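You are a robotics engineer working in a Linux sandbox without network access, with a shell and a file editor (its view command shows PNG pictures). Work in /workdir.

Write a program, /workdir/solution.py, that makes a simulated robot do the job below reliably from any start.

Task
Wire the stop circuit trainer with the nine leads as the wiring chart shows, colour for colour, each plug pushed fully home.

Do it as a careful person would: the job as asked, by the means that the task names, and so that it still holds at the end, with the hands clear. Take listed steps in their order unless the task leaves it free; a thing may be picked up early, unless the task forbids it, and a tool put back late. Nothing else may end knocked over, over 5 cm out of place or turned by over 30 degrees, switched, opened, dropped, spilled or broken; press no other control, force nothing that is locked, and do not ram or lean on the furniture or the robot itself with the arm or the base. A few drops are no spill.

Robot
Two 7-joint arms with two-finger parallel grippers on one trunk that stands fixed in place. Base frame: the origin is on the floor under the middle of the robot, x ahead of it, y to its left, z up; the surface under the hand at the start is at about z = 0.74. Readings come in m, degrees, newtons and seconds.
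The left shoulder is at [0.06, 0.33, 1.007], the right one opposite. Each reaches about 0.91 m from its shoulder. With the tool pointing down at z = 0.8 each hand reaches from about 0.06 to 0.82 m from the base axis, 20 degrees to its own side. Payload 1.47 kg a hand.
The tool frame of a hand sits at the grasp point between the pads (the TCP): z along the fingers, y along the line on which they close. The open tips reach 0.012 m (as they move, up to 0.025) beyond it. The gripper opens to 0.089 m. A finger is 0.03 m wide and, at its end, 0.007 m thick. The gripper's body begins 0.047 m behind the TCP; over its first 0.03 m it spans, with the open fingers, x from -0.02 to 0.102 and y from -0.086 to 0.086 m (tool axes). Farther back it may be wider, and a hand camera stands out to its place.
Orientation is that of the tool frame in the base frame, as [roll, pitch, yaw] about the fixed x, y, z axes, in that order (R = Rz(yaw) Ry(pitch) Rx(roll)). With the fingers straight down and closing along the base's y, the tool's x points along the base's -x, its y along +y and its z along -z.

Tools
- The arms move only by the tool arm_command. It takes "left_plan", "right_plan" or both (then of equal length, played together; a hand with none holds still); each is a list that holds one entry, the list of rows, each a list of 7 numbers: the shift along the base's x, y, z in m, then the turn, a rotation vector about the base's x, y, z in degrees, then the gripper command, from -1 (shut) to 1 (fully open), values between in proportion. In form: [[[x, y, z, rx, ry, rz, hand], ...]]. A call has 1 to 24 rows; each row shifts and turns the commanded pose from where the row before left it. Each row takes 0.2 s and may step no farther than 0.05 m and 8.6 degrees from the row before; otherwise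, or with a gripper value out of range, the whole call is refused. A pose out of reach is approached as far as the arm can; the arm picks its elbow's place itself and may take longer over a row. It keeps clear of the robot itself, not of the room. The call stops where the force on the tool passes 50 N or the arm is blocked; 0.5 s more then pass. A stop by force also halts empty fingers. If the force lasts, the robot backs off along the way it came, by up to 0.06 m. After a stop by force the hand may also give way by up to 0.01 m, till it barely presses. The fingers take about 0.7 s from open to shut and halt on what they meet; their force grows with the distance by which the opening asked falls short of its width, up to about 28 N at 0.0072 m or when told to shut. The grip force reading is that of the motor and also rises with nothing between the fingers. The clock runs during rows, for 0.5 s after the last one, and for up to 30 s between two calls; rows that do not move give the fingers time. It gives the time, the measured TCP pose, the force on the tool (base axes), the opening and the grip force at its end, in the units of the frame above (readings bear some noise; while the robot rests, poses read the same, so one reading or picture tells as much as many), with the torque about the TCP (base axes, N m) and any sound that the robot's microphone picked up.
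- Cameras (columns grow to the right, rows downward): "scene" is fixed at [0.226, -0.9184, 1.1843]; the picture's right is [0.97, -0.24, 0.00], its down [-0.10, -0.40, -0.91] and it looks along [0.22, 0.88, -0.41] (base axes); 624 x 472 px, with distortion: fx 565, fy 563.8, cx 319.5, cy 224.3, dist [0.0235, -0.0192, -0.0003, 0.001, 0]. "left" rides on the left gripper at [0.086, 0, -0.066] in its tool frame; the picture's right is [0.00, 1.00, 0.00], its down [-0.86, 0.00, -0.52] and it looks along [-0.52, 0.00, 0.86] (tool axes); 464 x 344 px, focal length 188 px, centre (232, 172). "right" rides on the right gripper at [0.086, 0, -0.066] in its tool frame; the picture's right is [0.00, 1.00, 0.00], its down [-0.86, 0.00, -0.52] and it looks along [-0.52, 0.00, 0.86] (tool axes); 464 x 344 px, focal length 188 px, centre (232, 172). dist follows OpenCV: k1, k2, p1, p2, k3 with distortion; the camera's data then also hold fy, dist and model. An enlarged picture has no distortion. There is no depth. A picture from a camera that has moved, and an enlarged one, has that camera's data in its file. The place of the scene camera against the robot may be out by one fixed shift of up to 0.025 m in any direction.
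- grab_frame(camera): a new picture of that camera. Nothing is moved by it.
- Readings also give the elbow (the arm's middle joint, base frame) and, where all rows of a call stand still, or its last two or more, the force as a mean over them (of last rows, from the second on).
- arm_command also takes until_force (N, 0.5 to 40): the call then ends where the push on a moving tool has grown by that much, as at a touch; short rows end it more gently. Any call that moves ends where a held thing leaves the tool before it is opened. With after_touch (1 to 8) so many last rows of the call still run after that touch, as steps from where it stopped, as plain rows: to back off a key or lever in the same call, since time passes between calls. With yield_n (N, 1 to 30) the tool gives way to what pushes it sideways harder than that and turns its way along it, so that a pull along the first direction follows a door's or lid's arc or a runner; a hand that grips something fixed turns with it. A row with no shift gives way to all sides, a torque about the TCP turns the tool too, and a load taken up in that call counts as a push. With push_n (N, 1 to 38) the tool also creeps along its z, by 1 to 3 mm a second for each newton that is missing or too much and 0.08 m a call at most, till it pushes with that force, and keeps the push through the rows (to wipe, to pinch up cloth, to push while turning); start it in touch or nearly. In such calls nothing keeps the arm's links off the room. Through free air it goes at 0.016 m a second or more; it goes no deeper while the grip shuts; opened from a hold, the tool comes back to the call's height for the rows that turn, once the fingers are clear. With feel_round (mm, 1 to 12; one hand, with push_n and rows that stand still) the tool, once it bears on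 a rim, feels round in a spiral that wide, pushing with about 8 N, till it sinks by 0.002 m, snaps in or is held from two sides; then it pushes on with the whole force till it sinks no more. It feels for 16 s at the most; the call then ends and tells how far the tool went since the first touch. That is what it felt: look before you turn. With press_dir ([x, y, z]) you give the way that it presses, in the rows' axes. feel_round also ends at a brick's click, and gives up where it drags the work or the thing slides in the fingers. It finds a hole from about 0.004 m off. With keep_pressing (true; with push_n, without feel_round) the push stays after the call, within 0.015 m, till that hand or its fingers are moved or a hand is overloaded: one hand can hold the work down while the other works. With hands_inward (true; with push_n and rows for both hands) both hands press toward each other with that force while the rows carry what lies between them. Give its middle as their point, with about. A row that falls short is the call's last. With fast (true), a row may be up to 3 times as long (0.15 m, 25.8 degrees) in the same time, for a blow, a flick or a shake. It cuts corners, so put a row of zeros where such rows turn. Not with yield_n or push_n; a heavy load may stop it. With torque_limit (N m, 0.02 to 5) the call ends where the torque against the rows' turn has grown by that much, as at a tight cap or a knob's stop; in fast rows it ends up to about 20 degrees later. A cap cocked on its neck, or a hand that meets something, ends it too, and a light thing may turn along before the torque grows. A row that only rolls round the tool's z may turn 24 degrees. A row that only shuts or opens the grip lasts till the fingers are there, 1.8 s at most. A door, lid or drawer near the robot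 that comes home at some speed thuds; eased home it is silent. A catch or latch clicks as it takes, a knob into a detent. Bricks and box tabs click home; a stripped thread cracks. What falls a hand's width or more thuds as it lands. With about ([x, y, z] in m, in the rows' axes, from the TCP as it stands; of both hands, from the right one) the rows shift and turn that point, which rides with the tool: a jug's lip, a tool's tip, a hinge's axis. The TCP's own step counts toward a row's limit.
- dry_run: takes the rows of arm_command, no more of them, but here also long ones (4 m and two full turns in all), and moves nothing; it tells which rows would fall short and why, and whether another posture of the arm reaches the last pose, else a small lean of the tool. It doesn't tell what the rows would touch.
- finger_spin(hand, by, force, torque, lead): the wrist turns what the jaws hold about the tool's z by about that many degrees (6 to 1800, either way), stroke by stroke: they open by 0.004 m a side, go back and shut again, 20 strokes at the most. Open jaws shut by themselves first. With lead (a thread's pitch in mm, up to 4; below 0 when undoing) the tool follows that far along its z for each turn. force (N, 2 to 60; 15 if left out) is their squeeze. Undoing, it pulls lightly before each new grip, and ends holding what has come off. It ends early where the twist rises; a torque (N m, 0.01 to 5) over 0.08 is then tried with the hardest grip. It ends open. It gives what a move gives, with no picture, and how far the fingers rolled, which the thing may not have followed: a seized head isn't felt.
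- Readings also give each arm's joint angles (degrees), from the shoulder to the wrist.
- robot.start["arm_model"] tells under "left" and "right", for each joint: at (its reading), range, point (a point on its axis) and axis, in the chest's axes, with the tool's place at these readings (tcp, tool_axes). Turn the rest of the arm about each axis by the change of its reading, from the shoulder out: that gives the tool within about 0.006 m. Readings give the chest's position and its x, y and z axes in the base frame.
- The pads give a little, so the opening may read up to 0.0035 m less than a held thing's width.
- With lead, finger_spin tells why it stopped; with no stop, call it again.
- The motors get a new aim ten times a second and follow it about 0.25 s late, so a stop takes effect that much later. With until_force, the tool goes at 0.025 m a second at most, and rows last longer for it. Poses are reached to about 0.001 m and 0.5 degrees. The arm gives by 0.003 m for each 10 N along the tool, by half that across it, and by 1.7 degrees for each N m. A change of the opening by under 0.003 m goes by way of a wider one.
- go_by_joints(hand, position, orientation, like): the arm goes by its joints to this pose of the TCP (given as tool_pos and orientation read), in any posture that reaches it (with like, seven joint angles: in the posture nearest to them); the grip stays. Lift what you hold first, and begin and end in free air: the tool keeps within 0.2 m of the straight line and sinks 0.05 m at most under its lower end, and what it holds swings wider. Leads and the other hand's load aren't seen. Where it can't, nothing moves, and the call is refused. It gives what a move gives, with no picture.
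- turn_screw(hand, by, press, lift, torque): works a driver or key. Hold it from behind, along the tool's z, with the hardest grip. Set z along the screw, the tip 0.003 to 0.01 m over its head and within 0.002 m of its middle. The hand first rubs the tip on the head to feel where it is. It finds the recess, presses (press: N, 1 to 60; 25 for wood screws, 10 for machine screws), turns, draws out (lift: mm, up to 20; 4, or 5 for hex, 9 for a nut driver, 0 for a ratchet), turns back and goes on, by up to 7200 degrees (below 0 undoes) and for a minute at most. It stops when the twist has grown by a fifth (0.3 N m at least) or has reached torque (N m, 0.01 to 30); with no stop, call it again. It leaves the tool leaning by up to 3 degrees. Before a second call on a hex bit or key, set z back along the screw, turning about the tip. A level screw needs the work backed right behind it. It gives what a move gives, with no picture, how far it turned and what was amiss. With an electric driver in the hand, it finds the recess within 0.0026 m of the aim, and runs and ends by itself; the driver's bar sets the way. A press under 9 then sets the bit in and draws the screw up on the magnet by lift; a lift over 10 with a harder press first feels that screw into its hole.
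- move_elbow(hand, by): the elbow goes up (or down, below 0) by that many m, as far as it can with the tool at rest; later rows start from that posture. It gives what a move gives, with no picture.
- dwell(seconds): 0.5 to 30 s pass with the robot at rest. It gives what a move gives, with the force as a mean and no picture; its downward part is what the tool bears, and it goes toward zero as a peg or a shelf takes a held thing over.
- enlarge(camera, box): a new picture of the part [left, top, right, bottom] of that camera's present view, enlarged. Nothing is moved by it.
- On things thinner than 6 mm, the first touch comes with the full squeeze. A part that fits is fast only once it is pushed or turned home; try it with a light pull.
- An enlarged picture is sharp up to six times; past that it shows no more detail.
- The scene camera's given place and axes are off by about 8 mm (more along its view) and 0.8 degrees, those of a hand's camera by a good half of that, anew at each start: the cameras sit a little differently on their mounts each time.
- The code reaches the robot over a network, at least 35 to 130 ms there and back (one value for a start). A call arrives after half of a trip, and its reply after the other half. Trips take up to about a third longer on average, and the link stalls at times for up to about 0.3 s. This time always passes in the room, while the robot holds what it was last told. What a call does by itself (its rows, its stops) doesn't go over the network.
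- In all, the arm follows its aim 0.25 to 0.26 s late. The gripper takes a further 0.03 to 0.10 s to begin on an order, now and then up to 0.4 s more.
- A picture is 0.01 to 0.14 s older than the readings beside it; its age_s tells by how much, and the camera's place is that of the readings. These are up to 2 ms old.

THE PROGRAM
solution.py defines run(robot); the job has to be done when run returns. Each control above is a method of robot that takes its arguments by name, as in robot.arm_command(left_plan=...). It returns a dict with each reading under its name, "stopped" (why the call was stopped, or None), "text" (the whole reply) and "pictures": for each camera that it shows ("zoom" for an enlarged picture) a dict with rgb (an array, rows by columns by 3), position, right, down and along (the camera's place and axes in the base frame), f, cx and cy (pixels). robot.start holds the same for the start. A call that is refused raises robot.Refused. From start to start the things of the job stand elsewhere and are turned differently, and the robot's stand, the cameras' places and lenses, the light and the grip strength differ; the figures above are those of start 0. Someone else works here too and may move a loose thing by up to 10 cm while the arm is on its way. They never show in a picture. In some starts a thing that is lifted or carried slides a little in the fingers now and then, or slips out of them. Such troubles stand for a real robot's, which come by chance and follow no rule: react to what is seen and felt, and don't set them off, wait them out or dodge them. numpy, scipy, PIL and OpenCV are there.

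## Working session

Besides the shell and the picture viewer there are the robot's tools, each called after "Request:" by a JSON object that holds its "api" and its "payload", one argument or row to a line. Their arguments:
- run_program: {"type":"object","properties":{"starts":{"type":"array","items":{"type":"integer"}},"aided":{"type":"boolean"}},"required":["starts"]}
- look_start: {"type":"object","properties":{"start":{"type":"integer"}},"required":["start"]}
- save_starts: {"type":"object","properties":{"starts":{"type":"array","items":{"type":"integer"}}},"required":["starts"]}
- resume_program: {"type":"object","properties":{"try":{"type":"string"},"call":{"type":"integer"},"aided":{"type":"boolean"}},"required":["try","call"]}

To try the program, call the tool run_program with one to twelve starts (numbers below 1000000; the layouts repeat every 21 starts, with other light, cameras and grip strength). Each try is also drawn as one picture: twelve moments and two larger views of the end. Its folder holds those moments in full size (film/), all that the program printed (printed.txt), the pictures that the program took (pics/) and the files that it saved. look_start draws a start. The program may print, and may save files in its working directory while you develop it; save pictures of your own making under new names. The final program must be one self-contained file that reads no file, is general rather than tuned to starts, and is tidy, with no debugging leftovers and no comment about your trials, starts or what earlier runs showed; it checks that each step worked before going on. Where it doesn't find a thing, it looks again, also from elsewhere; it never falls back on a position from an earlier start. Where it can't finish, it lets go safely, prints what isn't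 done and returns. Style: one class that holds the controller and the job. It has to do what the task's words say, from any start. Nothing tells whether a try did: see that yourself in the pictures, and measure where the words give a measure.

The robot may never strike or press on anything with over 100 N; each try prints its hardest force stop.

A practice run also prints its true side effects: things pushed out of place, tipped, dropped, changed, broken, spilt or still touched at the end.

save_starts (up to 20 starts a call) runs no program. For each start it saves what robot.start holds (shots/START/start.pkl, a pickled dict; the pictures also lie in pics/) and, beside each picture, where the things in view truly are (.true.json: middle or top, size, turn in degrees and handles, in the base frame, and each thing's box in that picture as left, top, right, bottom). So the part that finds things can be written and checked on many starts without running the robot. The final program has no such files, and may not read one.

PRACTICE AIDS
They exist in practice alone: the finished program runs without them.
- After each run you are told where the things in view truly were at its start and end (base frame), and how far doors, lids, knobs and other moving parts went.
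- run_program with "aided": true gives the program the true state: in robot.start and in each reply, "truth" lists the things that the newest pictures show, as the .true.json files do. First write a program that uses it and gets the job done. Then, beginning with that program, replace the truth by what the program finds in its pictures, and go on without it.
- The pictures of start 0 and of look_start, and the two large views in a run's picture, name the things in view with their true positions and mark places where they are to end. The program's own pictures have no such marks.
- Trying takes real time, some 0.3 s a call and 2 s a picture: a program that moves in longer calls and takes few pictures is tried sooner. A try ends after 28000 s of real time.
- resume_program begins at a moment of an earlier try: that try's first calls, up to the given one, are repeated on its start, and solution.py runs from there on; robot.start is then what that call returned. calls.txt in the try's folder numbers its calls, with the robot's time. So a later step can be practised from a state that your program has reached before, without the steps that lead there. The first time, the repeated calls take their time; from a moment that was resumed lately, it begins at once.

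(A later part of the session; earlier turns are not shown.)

```bash
cd /workdir; ls; ls dev; cat dev/core.py
```

```text
dev
mem.log
pics
runs
shots
solution.py
start0
__pycache__
core.py
dbg.py
ex.py
geo.py
job.py
kin.py
last.sh
lg.sh
log.sh
mont.py
mosaic.py
old
rig.py
see.py
show.py
stub.sh
t_a.py
t_b.py
t_c.py
t_d.py
t_e.py
t_f.py
t_g.py
t_h.py
t_i.py
t_j.py
t_k.py
t_l.py
t_m.py
t_n.py
t_o.py
t_p.py
t_q.py
t_r.py
t_s.py
t_t.py
t_u.py
t_v.py
t_w.py
t_x.py
t_y.py
t_z.py
vis.py
import cv2
import numpy as np
from scipy import linalg, ndimage, optimize
from scipy.spatial.transform import Rotation

cv2.setNumThreads(1)


class Core:
    HANDS = ("left", "right")
    SOCKETS = {
        "A": (0, 90), "C": (-40, 90), "B": (-80, 90), "D": (-120, 90),
        "E": (0, 0), "F": (-40, 0), "G": (-80, 0), "H": (-120, 0),
        "V+": (0, -85), "V-": (-40, -85), "IN": (-80, -85), "OUT": (-120, -85),
        "J": (0, -170), "M": (-40, -170), "P": (-120, -170),
        "K": (0, -225), "N": (-40, -225), "R": (-120, -225)}
    FACE = 0.0347
    RING = 0.00825
    WALL = 0.55
    EYE = np.array([0.0862, 0.0, -0.0658])
    EYE_AXES = np.array([[0, 1, 0], [-0.8558, 0, -0.5173], [-0.5173, 0, 0.8558]])
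    SPAN, TIPS = 0.089, 0.0255

    def __init__(self, robot):
        self.robot = robot
        self.reading = robot.start
        self.model = robot.start["arm_model"]
        self.chest = np.array(robot.start["chest position"]), np.array(robot.start["chest axes"]).T
        self.sockets = {n: np.array([x / 1000, y / 1000, self.FACE]) for n, (x, y) in self.SOCKETS.items()}
        self.mount = {h: np.zeros(9) for h in self.HANDS}
        self.bias = {h: np.zeros(3) for h in self.HANDS}
        self.opening = {h: self.SPAN for h in self.HANDS}
        self.aim = {h: self.measured(h) for h in self.HANDS}
        self.wall, self.working, self.pops, self.touches = np.inf, None, 0, {}
        self.set_frame([0.0, 0.0, 0.74, 0.0])

    def note(self, *words):
        pass

    # ------------------------------------------------------------ frames and poses

    @staticmethod
    def unit(v):
        v = np.asarray(v, float)
        return v / (np.linalg.norm(v, axis=-1, keepdims=True) + 1e-12)

    @staticmethod
    def heading(yaw):
        return np.stack([np.cos(np.radians(yaw)), np.sin(np.radians(yaw)), np.zeros_like(yaw, float)], -1)

    @staticmethod
    def bearing(v):
        v = np.asarray(v)
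        return np.degrees(np.arctan2(v[..., 1], v[..., 0]))

    @staticmethod
    def wrap(angle):
        return (angle + 180) % 360 - 180

    @staticmethod
    def corners(x, y, z):
        return np.array(np.meshgrid(x, y, z)).reshape(3, -1).T

    @staticmethod
    def axes(pose):
        """Tool axes of a pose (x, y, z, yaw of the camera's side, its lift, roll)."""
        angles = np.asarray(pose, float)[..., 3:] * [1, -1, 1] + [0, 0, 180]
        return Rotation.from_euler("ZYX", angles, degrees=True).as_matrix()

    def set_frame(self, frame):
        """Work in the bench's frame: on the table under socket E, x toward the chart."""
        self.frame = np.array(frame, float)
        self.origin, self.turn = self.frame[:3], Rotation.from_euler("z", frame[3]).as_matrix()
        place, turn = self.turn.T @ (self.chest[0] - self.origin), self.turn.T @ self.chest[1]
        self.arms = {}
        for hand, m in self.model.items():
            axis = self.unit(m["axis"]) @ turn.T
            skew = np.array([np.cross(np.eye(3), a) for a in axis])
            self.arms[hand] = dict(
                at=np.radians(m["at"]), range=np.radians(m["range"]), point=np.array(m["point"]) @ turn.T + place,
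                axis=axis, skew=skew, skew2=skew @ skew, tcp=turn @ m["tcp"] + place,
                tool=turn @ np.array(m["tool_axes"]).T)

    def measured(self, hand):
        turn = Rotation.from_euler("xyz", self.reading[hand + "_orientation"], degrees=True)
        return np.array(self.reading[hand + "_tool_pos"], float), turn.as_matrix()

    def to_pose(self, hand, place, turn):
        yaw, tilt, roll = Rotation.from_matrix(self.turn.T @ turn).as_euler("ZYX", degrees=True)
        return np.r_[self.turn.T @ (place + self.bias[hand] - self.origin), yaw, -tilt, self.wrap(roll - 180)]

    def pose(self, hand):
        return self.to_pose(hand, *self.measured(hand))

    def aimed(self, hand):
        return self.to_pose(hand, *self.aim[hand])

    def joints(self, hand):
        return np.radians(self.reading[hand + "_joint angles"])

    def width(self, hand):
        return self.reading[hand + "_grip_width"]

    def force(self, hand):
        return self.turn.T @ self.reading[hand + "_wrist_force"]

    def other(self, hand):
        return self.HANDS[1 - self.HANDS.index(hand)]

    # ------------------------------------------------------------ kinematics

    def forward(self, hand, q):
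        arm, n = self.arms[hand], len(q)
        turn, shift = np.broadcast_to(np.eye(3), (n, 3, 3)), np.zeros((n, 3))
        points, axes = np.empty((n, 7, 3)), np.empty((n, 7, 3))
        d = (q - arm["at"])[..., None, None]
        steps = np.eye(3) + np.sin(d) * arm["skew"] + (1 - np.cos(d)) * arm["skew2"]
        for j in range(7):
            points[:, j], axes[:, j] = turn @ arm["point"][j] + shift, turn @ arm["axis"][j]
            turn = turn @ steps[:, j]
            shift = points[:, j] - turn @ arm["point"][j]
        return turn @ arm["tcp"] + shift, turn @ arm["tool"], points, axes

    def inverse(self, hand, place, turn, q, rounds, weight=np.ones(7)):
        """Least-motion steps toward the poses, as the arm's own controller takes them."""
        low, high = self.arms[hand]["range"].T
        for k in range(rounds + 1):
            p, r, points, axes = self.forward(hand, q)
            miss = np.hstack([place - p, np.cross(r, turn, axis=1).sum(2) / 2])
            if k == rounds:
                return q, np.linalg.norm(miss, axis=1) + (3 - (r * turn).sum((1, 2)) > 0.5)
            jac = np.concatenate([np.cross(axes, p[:, None] - points), axes], 2) * weight[:, None]
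            step = weight * (jac @ np.linalg.solve(jac.swapaxes(1, 2) @ jac + 1e-4 * np.eye(6), miss[..., None]))[..., 0]
            q = np.clip(q + step / np.maximum(1, np.abs(step).max(1, keepdims=True) / 0.4), low, high)

    def balls(self, hand, q):
        """The arm and the gripper's body as balls: centres (n, m, 3) and radii."""
        tcp, tool, p, a = self.forward(hand, q)
        side = a[:, 3] * 0.06 * np.sign(np.cross(p[:, 3] - p[:, 1], p[:, 5] - p[:, 3]) * a[:, 3]).sum(1, keepdims=True).clip(-1, 1)
        mix = lambda i, j, t: p[:, i] * (1 - t) + p[:, j] * t
        parts = [(mix(1, 3, 0.5), 0.065), (p[:, 3], 0.06), (p[:, 3] + side, 0.06), (p[:, 3] - side, 0.05),
                 (mix(3, 5, 0.33), 0.085), (mix(3, 5, 0.66), 0.07), (p[:, 5], 0.085), (p[:, 6], 0.055)]
        parts += [(tcp + tool @ c, r) for c, r in (
            ((0, 0, -0.12), 0.05), ((0, 0.03, -0.07), 0.03), ((0, -0.03, -0.07), 0.03), ((0.088, 0, -0.075), 0.026))]
        return np.stack([c for c, _ in parts], 1), np.array([r for _, r in parts])

    def room_gap(self, points):
        """Distance of points from the table, the wall and the chart."""
        x, y, z = np.moveaxis(points, -1, 0)
        return np.minimum(np.minimum(z, self.wall - y), self.chart_gap(points))

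    def chart_gap(self, points):
        if not np.isfinite(self.wall):
            return np.full(points.shape[:-1], np.inf)
        return (0.30 - points[..., 0]) * 0.9 + points[..., 2] * 0.42

    def strain(self, hand, q, beside=True):
        """How awkward postures are; 1 and more is not to be used."""
        low, high = self.arms[hand]["range"].T
        centres, radii = self.balls(hand, q)
        gap = (self.room_gap(centres) - radii).min(1)
        for owner, first, size in ((hand, 7, 0.092), (self.other(hand), 0, 0.115 + 0.1 * centres[..., 2].clip(0, 0.3))):
            offset = centres - self.arms[owner]["point"][0]
            column = np.hypot(np.linalg.norm(offset[..., :2], axis=2), offset[..., 2].clip(0)) - radii - size
            gap = np.minimum(gap, column[:, first:].min(1))
        if beside:
            theirs, sizes = self.balls(self.other(hand), self.joints(self.other(hand))[None])
            apart = np.linalg.norm(centres[:, :, None] - theirs[0], axis=3) - radii[:, None] - sizes
            gap = np.minimum(gap, apart.min((1, 2)) - 0.02)
        slack = np.degrees(np.minimum(q - low, high - q))
        worst = np.stack([(0.035 - gap) / 0.03, (45 - slack[:, [0, 1, 2, 4, 6]].min(1)) / 30,
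                          (20 - slack[:, 3]) / 25, (22 - np.degrees(q[:, 5])) / 14, (55 - np.degrees(q[:, 3])) / 20])
        return worst.max(0).clip(0)

    def walk(self, hand, q, paths):
        """The postures that paths (n, k, 6) lead through from postures q, and by how much they fall short."""
        for a, b in zip(paths.swapaxes(0, 1)[:-1], paths.swapaxes(0, 1)[1:]):
            n = int(np.ceil(max(np.abs(b - a)[:, :3].max() / 0.06, np.abs(b - a)[:, 3:].max() / 15, 1)))
            for k in range(1, n + 1):
                pose = a + (b - a) * k / n
                q, miss = self.inverse(hand, pose[:, :3], self.axes(pose), q, 3)
                yield q, miss

    def follow(self, hand, q, paths, beside=True):
        """Play paths from postures q; gives the last postures and the worst strain."""
        worst = np.zeros(len(paths))
        for q, miss in self.walk(hand, q, paths):
            worst = np.maximum(worst, self.strain(hand, q, beside) + 9 * (miss > 0.004))
        return q, worst

    def meets_wall(self, hand, path):
        """Whether the arm would come against the wall on a path."""
        now = self.joints(hand)[None]
        centres, radii = self.balls(hand, np.vstack([now, *(q for q, _ in self.walk(hand, now, path[None]))]))
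        gaps = (self.wall - centres[..., 1] - radii).min(1)
        return gaps.min() < min(0, gaps[0] - 0.005)

    def plan(self, hand, paths, beside=True):
        """For each path (n, k, 6) the posture to begin it in that is least awkward all along, and its strain."""
        arm, swings = self.arms[hand], np.radians([0, -25, 25, -55, 55])
        many, swing = np.repeat(paths, len(swings), 0), np.tile(swings, len(paths))
        first = many[:, 0]
        q = np.zeros((len(many), 7)) + np.radians([0, 5, 0, 120, 0, 55, 0])
        q[:, 0] = (np.radians(self.bearing(first[:, :3] - arm["point"][0])) + self.frame[3]) * arm["axis"][0, 2]
        _, tool, _, axes = self.forward(hand, q)
        q[:, 6] = np.radians(self.wrap(first[:, 3] - self.bearing(tool[:, :, 0])) * np.sign(axes[:, 6, 2])).clip(-2.8, 2.8)
        q[:, 0], q[:, 2] = q[:, 0] - swing, swing
        q, miss = self.inverse(hand, first[:, :3], self.axes(first), q, 14, np.array([1.0, 1, 0, 1, 1, 1, 1]))
        strain = np.maximum(self.strain(hand, q, beside) + 9 * (miss > 0.002), self.follow(hand, q, many, beside)[1])
        best = (strain + 0.15 * np.abs(swing)).reshape(len(paths), -1).argmin(1) + len(swings) * np.arange(len(paths))
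        return q[best], strain[best]

    def postures(self, hand, poses, beside=True):
        return self.plan(hand, np.array(poses, float).reshape(-1, 1, 6), beside)

    def unwound(self, hand, poses):
        """The present aim and the poses, each with its yaw taken the short way from the one before."""
        path = np.vstack([self.aimed(hand), np.reshape(poses, (-1, 6))])
        path[:, 3] = np.unwrap(path[:, 3], period=360)
        return path

    def foresee(self, hand, poses):
        """The posture in which straight moves through the poses would end, and whether they are safe."""
        now = self.joints(hand)[None]
        (q,), (strain,) = self.follow(hand, now, self.unwound(hand, poses)[None])
        return q, strain < max(1, self.strain(hand, now)[0] + 0.1)

    # ------------------------------------------------------------ motion

    def command(self, hand, rows, **options):
        """Play rows, and keep track of the pose that the arm now aims for; false if they were cut short."""
        self.reading = self.robot.arm_command(**{hand + "_plan": [rows]}, **options)
        self.pops += "pop" in self.reading["text"]
        (place, turn), (now, turned) = self.aim[hand], self.measured(hand)
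        places = np.cumsum([place] + [row[:3] for row in rows], 0)
        if self.reading["stopped"] or "out of reach" in self.reading["text"]:
            line = np.linspace(places[:-1], places[1:], 30).reshape(-1, 3)
            nearest = line[np.linalg.norm(line - now, axis=1).argmin()]
            self.aim[hand] = nearest if "row's line" in self.reading["text"] else now, turned
            return False
        for row in rows:
            turn = Rotation.from_rotvec(row[3:6], degrees=True).as_matrix() @ turn
        trust = 0.15 * (not any(rows[-1][:6]) and np.linalg.norm(self.force(hand)) < 2.5)
        turn = Rotation.from_rotvec(trust * Rotation.from_matrix(turned @ turn.T).as_rotvec()).as_matrix() @ turn
        self.aim[hand] = places[-1] + trust * (now - places[-1]), turn
        return True

    def move(self, hand, poses=(), opening=None, step=0.045, turn=8.0, rest=0, **options):
        """Straight moves through the poses; false if they were cut short."""
        if opening is not None:
            self.opening[hand] = opening
        grip = float(np.clip(2 * self.opening[hand] / self.SPAN - 1, -1, 1))
        path, rows = self.unwound(hand, poses), []
        if np.ptp(path[:, :3], axis=0).max() > 0.04 and self.meets_wall(hand, path):
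            self.note("WALL", path[[0, -1]])
            return False
        for last, pose in zip(path, path[1:]):
            n = int(np.ceil(max(np.linalg.norm((pose - last)[:3]) / step, np.linalg.norm((pose - last)[3:]) / turn, 1)))
            turns = Rotation.from_matrix(self.turn @ self.axes(np.linspace(last, pose, n + 1)))
            for spin in (turns[1:] * turns[:-1].inv()).as_rotvec(degrees=True):
                scale = min(1.0, 8.55 / (np.linalg.norm(spin) + 1e-9))
                rows.append([*(self.turn @ (pose - last)[:3] / n).tolist(), *(spin * scale).tolist(), grip])
        rows += [[0.0] * 6 + [grip]] * (rest or not rows)
        return all(self.command(hand, rows[k:k + 24], **options) for k in range(0, len(rows), 24))

    def rise(self, hand, by, **options):
        return abs(by) < 1e-4 or self.move(hand, self.aimed(hand) + [0, 0, by, 0, 0, 0], **options)

    def feel_top(self, hand, top):
        """How far above the pose top the shut fingers meet something; -1 if they meet nothing."""
        free = self.move(hand, top - [0, 0, 0.005, 0, 0, 0], step=0.002, until_force=2)
        return -1 if free else self.pose(hand)[2] - top[2]

    def travel(self, hand, poses, **options):
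        """A move that is checked against the arm's limits and the room first."""
        return self.foresee(hand, poses)[1] and self.move(hand, poses, **options)

    def jump(self, hand, q):
        """Go by the joints to a posture."""
        (place,), (turn,), _, _ = self.forward(hand, q[None])
< truncated lines 334-357 >
...x() < sag and off[:, 2].min() > -0.02 and strain.max() < max(1.2, strain[0] + 0.1):
                if all(self.jump(hand, stop) for stop in stops[1:]):
                    return True
                if self.reading["stopped"] or np.abs(self.joints(hand) - stops[0]).max() > 0.1:
                    break
        return False

    def roundabout(self, hand, q):
        """Go to an easy posture on the way to another."""
        (place,), (turn,), _, _ = self.forward(hand, (self.joints(hand) + q)[None] / 2)
        shoulder = self.arms[hand]["point"][0]
        ways = self.heading(self.bearing(place - shoulder) + np.array([0, -20, 20, -40, 40]))
        vias, strain = self.postures(hand, [np.r_[(shoulder + 0.42 * way)[:2], 0.32, self.bearing(turn[:, 0]), 0, 0] for way in ways])
        self.note("roundabout", strain)
        return strain.min() < 1 and self.glide(hand, vias[np.argmin(strain.clip(0.5))], 0.15)

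    def reach(self, hand, pose, q=None, sag=0.12, step=0.045):
        """Bring the hand through free air to a pose, in a good posture."""
        if q is None:
            (q,), (strain,) = self.postures(hand, pose)
            if strain >= 1:
                return False
        end, safe = self.foresee(hand, pose)
        if not safe or np.abs(end - q).max() > 0.3:
            if not self.glide(hand, q, sag) and sag > 0.1 and self.roundabout(hand, q):
                self.glide(hand, q, sag)
        return self.travel(hand, pose, step=step, rest=1)

    # ------------------------------------------------------------ cameras

    def eye_pose(self, eye, yaw, tilt):
        """The pose that puts the camera at eye."""
        pose = np.array([0, 0, 0, yaw, tilt, 0], float)
        pose[:3] = eye - self.axes(pose) @ self.EYE
        return pose

    def camera(self, view):
        """Place and axes (rows: right, down, along) of a view's camera, as calibrated."""
        axes, mount = np.array([view["right"], view["down"], view["along"]]), self.mount[view["hand"]]
        place = view["position"] + mount[:3] @ axes + mount[6:]
        return self.turn.T @ (place - self.origin), Rotation.from_rotvec(mount[3:6]).as_matrix() @ axes @ self.turn

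    def matrix(self, view):
        place, axes = self.camera(view)
        lens = np.array([[view["f"], 0, view["cx"] - 0.5], [0, view["f"], view["cy"] - 0.5], [0, 0, 1]])
        return lens @ np.c_[axes, -axes @ place]

    def project(self, view, points):
        m = self.matrix(view)
        p = np.asarray(points) @ m[:, :3].T + m[:, 3]
        return p[..., :2] / np.maximum(p[..., 2:], 1e-3)

    def picture(self, hand, box):
        """An enlarged picture of a part of the hand camera's view."""
        view = dict(self.robot.enlarge(camera=hand, box=[int(round(b)) for b in box])["pictures"]["zoom"])
        view.update(hand=hand, tool=self.measured(hand), width=self.width(hand))
        return view

    def look(self, hand, point, span):
        """A picture about span wide of what lies round the point."""
        lens, pose = self.lens[hand], self.pose(hand)
        seen = self.EYE_AXES @ ((point - pose[:3]) @ self.axes(pose) - self.EYE) - self.mount[hand][:3]
        size = 2 * np.array([lens["cx"], lens["cy"]])
        half = size / 2 * np.clip(lens["f"] * span / seen[2] / size[0], 1 / 6, 1)
        middle = np.clip(size / 2 + lens["f"] * seen[:2] / seen[2], half, size - half)
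        return self.picture(hand, np.r_[middle - half, middle + half])

    def flatten(self, view, image, z, corner, shape, pitch):
        """What the view shows of a level plane; rows run along x and columns along y."""
        plane = np.array([[0, pitch, corner[0]], [pitch, 0, corner[1]], [0, 0, z], [0, 0, 1]])
        return cv2.warpPerspective(image, self.matrix(view) @ plane, (shape[1], shape[0]),
                                   flags=cv2.INTER_LINEAR | cv2.WARP_INVERSE_MAP)

    @staticmethod
    def sample(image, pixels):
        flat = pixels.reshape(-1, 2)
        values = ndimage.map_coordinates(image, [flat[:, 1], flat[:, 0]], output=np.float32, order=1, cval=np.nan)
        return values.reshape(pixels.shape[:-1])

    # ------------------------------------------------------------ the trainer

    def find_trainer(self, views):
        """Match the pattern of sockets to the dark rings in the views, and set the frame by it."""
        pitch, corner, shape = 0.002, np.array([0.1, -0.7]), (330, 700)
        offsets = np.array(list(self.sockets.values()))[:, :2]
        radius = np.hypot(*np.mgrid[-8:9, -8:9]) * pitch
        inner, outer = (np.exp(-((radius - r) / 0.0015) ** 2) for r in (0.005, 0.0115))
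        rings = np.zeros(shape, np.float32)
        for view in views:
            grey = self.flatten(view, view["rgb"][..., 1].astype(np.float32), self.FACE, corner, shape, pitch)
            dark, light = (cv2.filter2D(grey, -1, k / k.sum()) for k in (inner, outer))
            dullest = cv2.erode(cv2.blur(grey, (2, 2)), (np.abs(radius - 0.012) < 0.001).astype(np.uint8))
            rings = np.maximum(rings, np.clip((light - dark) / (light + 20), 0, 0.4) * (dullest > 0.3 * light))
        rings = cv2.GaussianBlur(cv2.dilate(rings, np.ones((3, 3))), (0, 0), 1)
        padded, best = np.pad(rings, 150), (0,)
        for yaw in np.radians(np.arange(-40, 40.1, 1.25)):
            cells = np.round(offsets @ [[np.cos(yaw), np.sin(yaw)], [-np.sin(yaw), np.cos(yaw)]] / pitch).astype(int) + 150
            score = sum(padded[i:i + shape[0], j:j + shape[1]] for i, j in cells) / len(cells)
            if score.max() > best[0]:
                best = score.max(), corner + pitch * np.array(np.unravel_index(score.argmax(), shape)), yaw
        self.note("trainer", best)
        if best[0] < 0.2:
            return False
        self.set_frame([*best[1], self.origin[2], best[2]])
        return True

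    def ring(self, view, centre, search):
        """The pixel at the middle of the socket's ring that lies near centre, or None."""
        grey = view["rgb"][..., 1]
        spokes = self.heading(np.arange(0, 360, 11.25))
        if search:
            grid = np.mgrid[-search:search:21j, -search:search:21j, 0:1].reshape(3, -1).T + centre
            dark, light = (self.sample(grey, self.project(view, grid[:, None] + r * spokes[::2]))
                           for r in (self.RING - 0.002, self.RING + 0.0015))
            centre = grid[np.argmax(np.nan_to_num(np.sort(light - dark, 1)[:, :12].mean(1)))]
        radii = self.RING + np.linspace(-0.0024, 0.0018, 29)
        for _ in range(2):
            profile = self.sample(grey, self.project(view, centre + spokes[:, None] * radii[:, None]))
            if np.isnan(profile).any():
                return None
            dark, light = np.median(profile[:, 0]), np.median(profile[:, -1])
            clean = (profile[:, -1] > 0.8 * light) & (profile[:, 0] < dark + 0.25 * (light - dark))
            if clean.sum() < 24 or dark > 0.6 * light:
                return None
            edge = radii[-1] - np.trapezoid(((profile - dark) / (light - dark)).clip(0, 1), radii)
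            fit = np.linalg.lstsq(np.c_[spokes[:, :2], np.ones(len(spokes))][clean], edge[clean], rcond=None)[0]
            centre = centre + [fit[0], fit[1], 0]
        return self.project(view, centre)

    def calibrate(self, views, search):
        """Fit the cameras' mounts and the bench's frame to the sockets that the views show."""
        places = np.array(list(self.sockets.values()))
        found = [[(p, self.ring(v, p, search)) for p in places] for v in views]
        found = [(v, np.array([p for p, u in f if u is not None]), np.array([u for _, u in f if u is not None]))
                 for v, f in zip(views, found) if sum(u is not None for _, u in f) >= 3]
        frame, shift = self.frame.copy(), {}
        for hand in self.HANDS:
            shifts = [v["position"] - v["tool"][1] @ self.EYE - v["tool"][0] for v in views if v["hand"] == hand]
            shift[hand] = np.mean(shifts or [np.zeros(3)], 0)

        def misses(x):
            self.mount = dict(zip(self.HANDS, x[:18].reshape(2, 9)))
            self.origin, self.turn = frame[:3] + x[18:21], Rotation.from_euler("z", frame[3] + x[21]).as_matrix()
            seen = [(self.project(v, p) - u).ravel() * np.linalg.norm(p[0] - self.camera(v)[0]) / v["f"] for v, p, u in found]
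            felt = [10 * (z + shift[h][2] + self.mount[h][8] - self.origin[2] - self.FACE - self.TIPS) for h, z in self.touches.items()]
            return np.concatenate(seen + [felt, x[:18] * np.tile([0.03] * 3 + [0.015] * 3 + [0.1] * 3, 2)]) * 1000

        fit = optimize.least_squares(misses, np.r_[self.mount["left"], self.mount["right"], np.zeros(4)],
                                     loss="soft_l1", f_scale=0.2, x_scale=0.01)
        error = np.median(np.abs(misses(fit.x)[:-18])) if found else np.inf
        self.set_frame(frame + fit.x[18:])
        self.bias = {hand: self.mount[hand][6:] + shift[hand] for hand in self.HANDS}
        self.note("calibrated", [len(p) for _, p, _ in found], error, self.frame, self.mount, self.bias)
        return error < 0.4, [v for v, _, _ in found]

    def feel_face(self, hand):
        """Note at what height the shut fingers meet the panel; the lowest of some places, as a cable may lie on one."""
        heights = []
        for x, y in ((-0.1, 0.035), (-0.03, -0.042), (-0.1, -0.118)):
            top = np.array([x, y, self.FACE + self.TIPS, 0, 0, 0])
            if self.reach(hand, top + [0, 0, 0.07, 0, 0, 0]):
                self.move(hand, opening=0.0)
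                if self.move(hand, top + [0, 0, 0.012, 0, 0, 0], until_force=3) and -1 < self.feel_top(hand, top) < 0.005:
                    heights.append(self.measured(hand)[0][2])
                self.move(hand, top + [0, 0, 0.07, 0, 0, 0])
        self.move(hand, opening=self.SPAN)
        self.note("face", hand, np.array(heights) + self.bias[hand][2] - self.origin[2] - self.FACE - self.TIPS)
        if heights:
            self.touches[hand] = np.mean([z for z in heights if z < min(heights) + 0.0006])

    def folding(self, hand):
        """The pose ahead of the shoulder from which the arm is folded back over it, and the folded pose."""
        shoulder, inward = self.arms[hand]["point"][0], -1 if hand == "left" else 1
        return np.array([np.r_[shoulder + [0.38, 0.05 * inward, 0.05], 0, 5, 0], np.r_[shoulder + [0.08, 0.01 * inward, 0.36], 0, 42, 0]])

    def park(self, hand):
        """Fold the arm back, out of the other's way; by rows, as going by the joints may swing the elbow wide there."""
        ready, folded = self.folding(hand)
        if np.linalg.norm((self.pose(hand) - folded)[:3]) > 0.05:
            self.rise(hand, max(0, 0.15 - self.pose(hand)[2]), until_force=8)
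            if self.reach(hand, ready, self.plan(hand, np.array([[ready, folded]]), False)[0][0]):
                self.travel(hand, folded)

    def engage(self, hand):
        """Make room for this hand's work, and unfold its arm."""
        if self.working != hand:
            self.park(self.other(hand))
            self.working = hand
        ready, folded = self.folding(hand)
        if np.linalg.norm((self.pose(hand) - folded)[:3]) < 0.05:
            self.travel(hand, ready)

    def viewpoints(self, hand, centre, span):
        """Poses from which the hand's camera sees a place from four sides, with their postures, and how far from ideal they are."""
        height = np.clip(0.16 + 0.32 * span, 0.22, 0.33)
        inward = self.unit((self.arms[hand]["point"][0] - centre) * [1, 1, 0])
        shifts, yaws = self.corners((0, 0.05, 0.1, -0.05, -0.1), (0, 70, -70) if span < 0.3 else (0,), (0,)).T[:2]
        poses = []
        for side in self.heading(np.array([90, 0, -90, 180])):
            for shift, yaw in zip(shifts, yaws):
                offset = 0.42 * height * side + shift * inward
                tilt = 12 - np.degrees(np.arctan2(offset @ self.heading(yaw), height))
                poses.append(self.eye_pose(centre + offset + [0, 0, height], yaw, tilt))
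        q, strain = self.postures(hand, np.array(poses), False)
        unfit = (strain >= 1) | (q[:, 3] > np.radians(163)) & (np.abs(q[:, 2]) > 0.5)
        costs = (strain.clip(0.6) / 10 - 0.06 + 9 * unfit).reshape(4, -1) + np.abs(shifts) + 0.03 * (yaws != 0)
        best = costs.argmin(1) + len(shifts) * np.arange(4)
        return [(poses[k], q[k]) for k in best if not unfit[k]], costs.min(1).clip(0, 0.25).sum()

    def inspect(self, centre, span, favourite):
        """Pictures of a place from several sides, by the favourite hand unless the other sees it much better."""
        options = {hand: self.viewpoints(hand, centre, span) for hand in self.HANDS}
        hand = min(self.HANDS, key=lambda h: options[h][1] + 0.16 * (h != favourite))
        self.engage(hand)
        if self.opening[hand] < self.SPAN:
            self.move(hand, opening=self.SPAN)
        stops, views = options[hand][0], []
        first = int(np.argmin([np.abs(pose - self.pose(hand))[:3].sum() for pose, _ in stops] or [0]))
        for pose, q in stops[first:] + stops[:first]:
            if self.reach(hand, pose, q):
                views.append(self.look(hand, centre, span))
        return views

    def set_up(self):
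        """Find the trainer, then calibrate both hand cameras on its sockets; gives the pictures taken."""
        self.lens = {h: self.robot.start["pictures"][h] for h in self.HANDS}
        views = [dict(self.lens[h], hand=h) for h in self.HANDS]
        for y in (None, self.pose("right")[1], -0.4, -0.15):
            if y is not None and self.reach("right", self.eye_pose([0.36, y, 0.42], 0, 22)):
                views.append(self.picture("right", (0, 0, 464, 344)))
            if self.find_trainer(views):
                break
        else:
            return []
        self.wall, views = self.WALL, []
        middle = np.array([-0.06, -0.07, self.FACE])
        for hand, side in zip(self.HANDS, (0.1, -0.2)):
            self.engage(hand)
            towards = self.bearing(middle - self.arms[hand]["point"][0])
            for yaw, tilt, far in ((-110, -18, 0.27), (-55, 25, 0.22), (55, 5, 0.2), (110, -18, 0.27)):
                pose = np.array([0, 0, 0, towards + yaw, tilt, 0])
                sight = self.axes(pose) @ [-0.3, 0, 0.954]
                pose = self.eye_pose(middle - far * sight, pose[3], tilt)
                if pose[2] > 0.09 and self.reach(hand, pose):
                    views.append(self.look(hand, middle, 0.36))
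            for x, y, z, tilt in ((-0.12, 0.12, 0.2, 10), (0.04, 0.0, 0.2, 10), (-0.12, -0.12, 0.2, 10), (-0.2, 0.0, 0.3, 10)):
                if self.reach(hand, self.eye_pose(middle + [x + 0.06, y + side / 2 + 0.035, z], 0, tilt)):
                    views.append(self.look(hand, middle, 0.36))
            if self.calibrate(views, 0.012)[0]:
                self.feel_face(hand)
        good, views = self.calibrate(views, 0.003)
        return views if good else []
```

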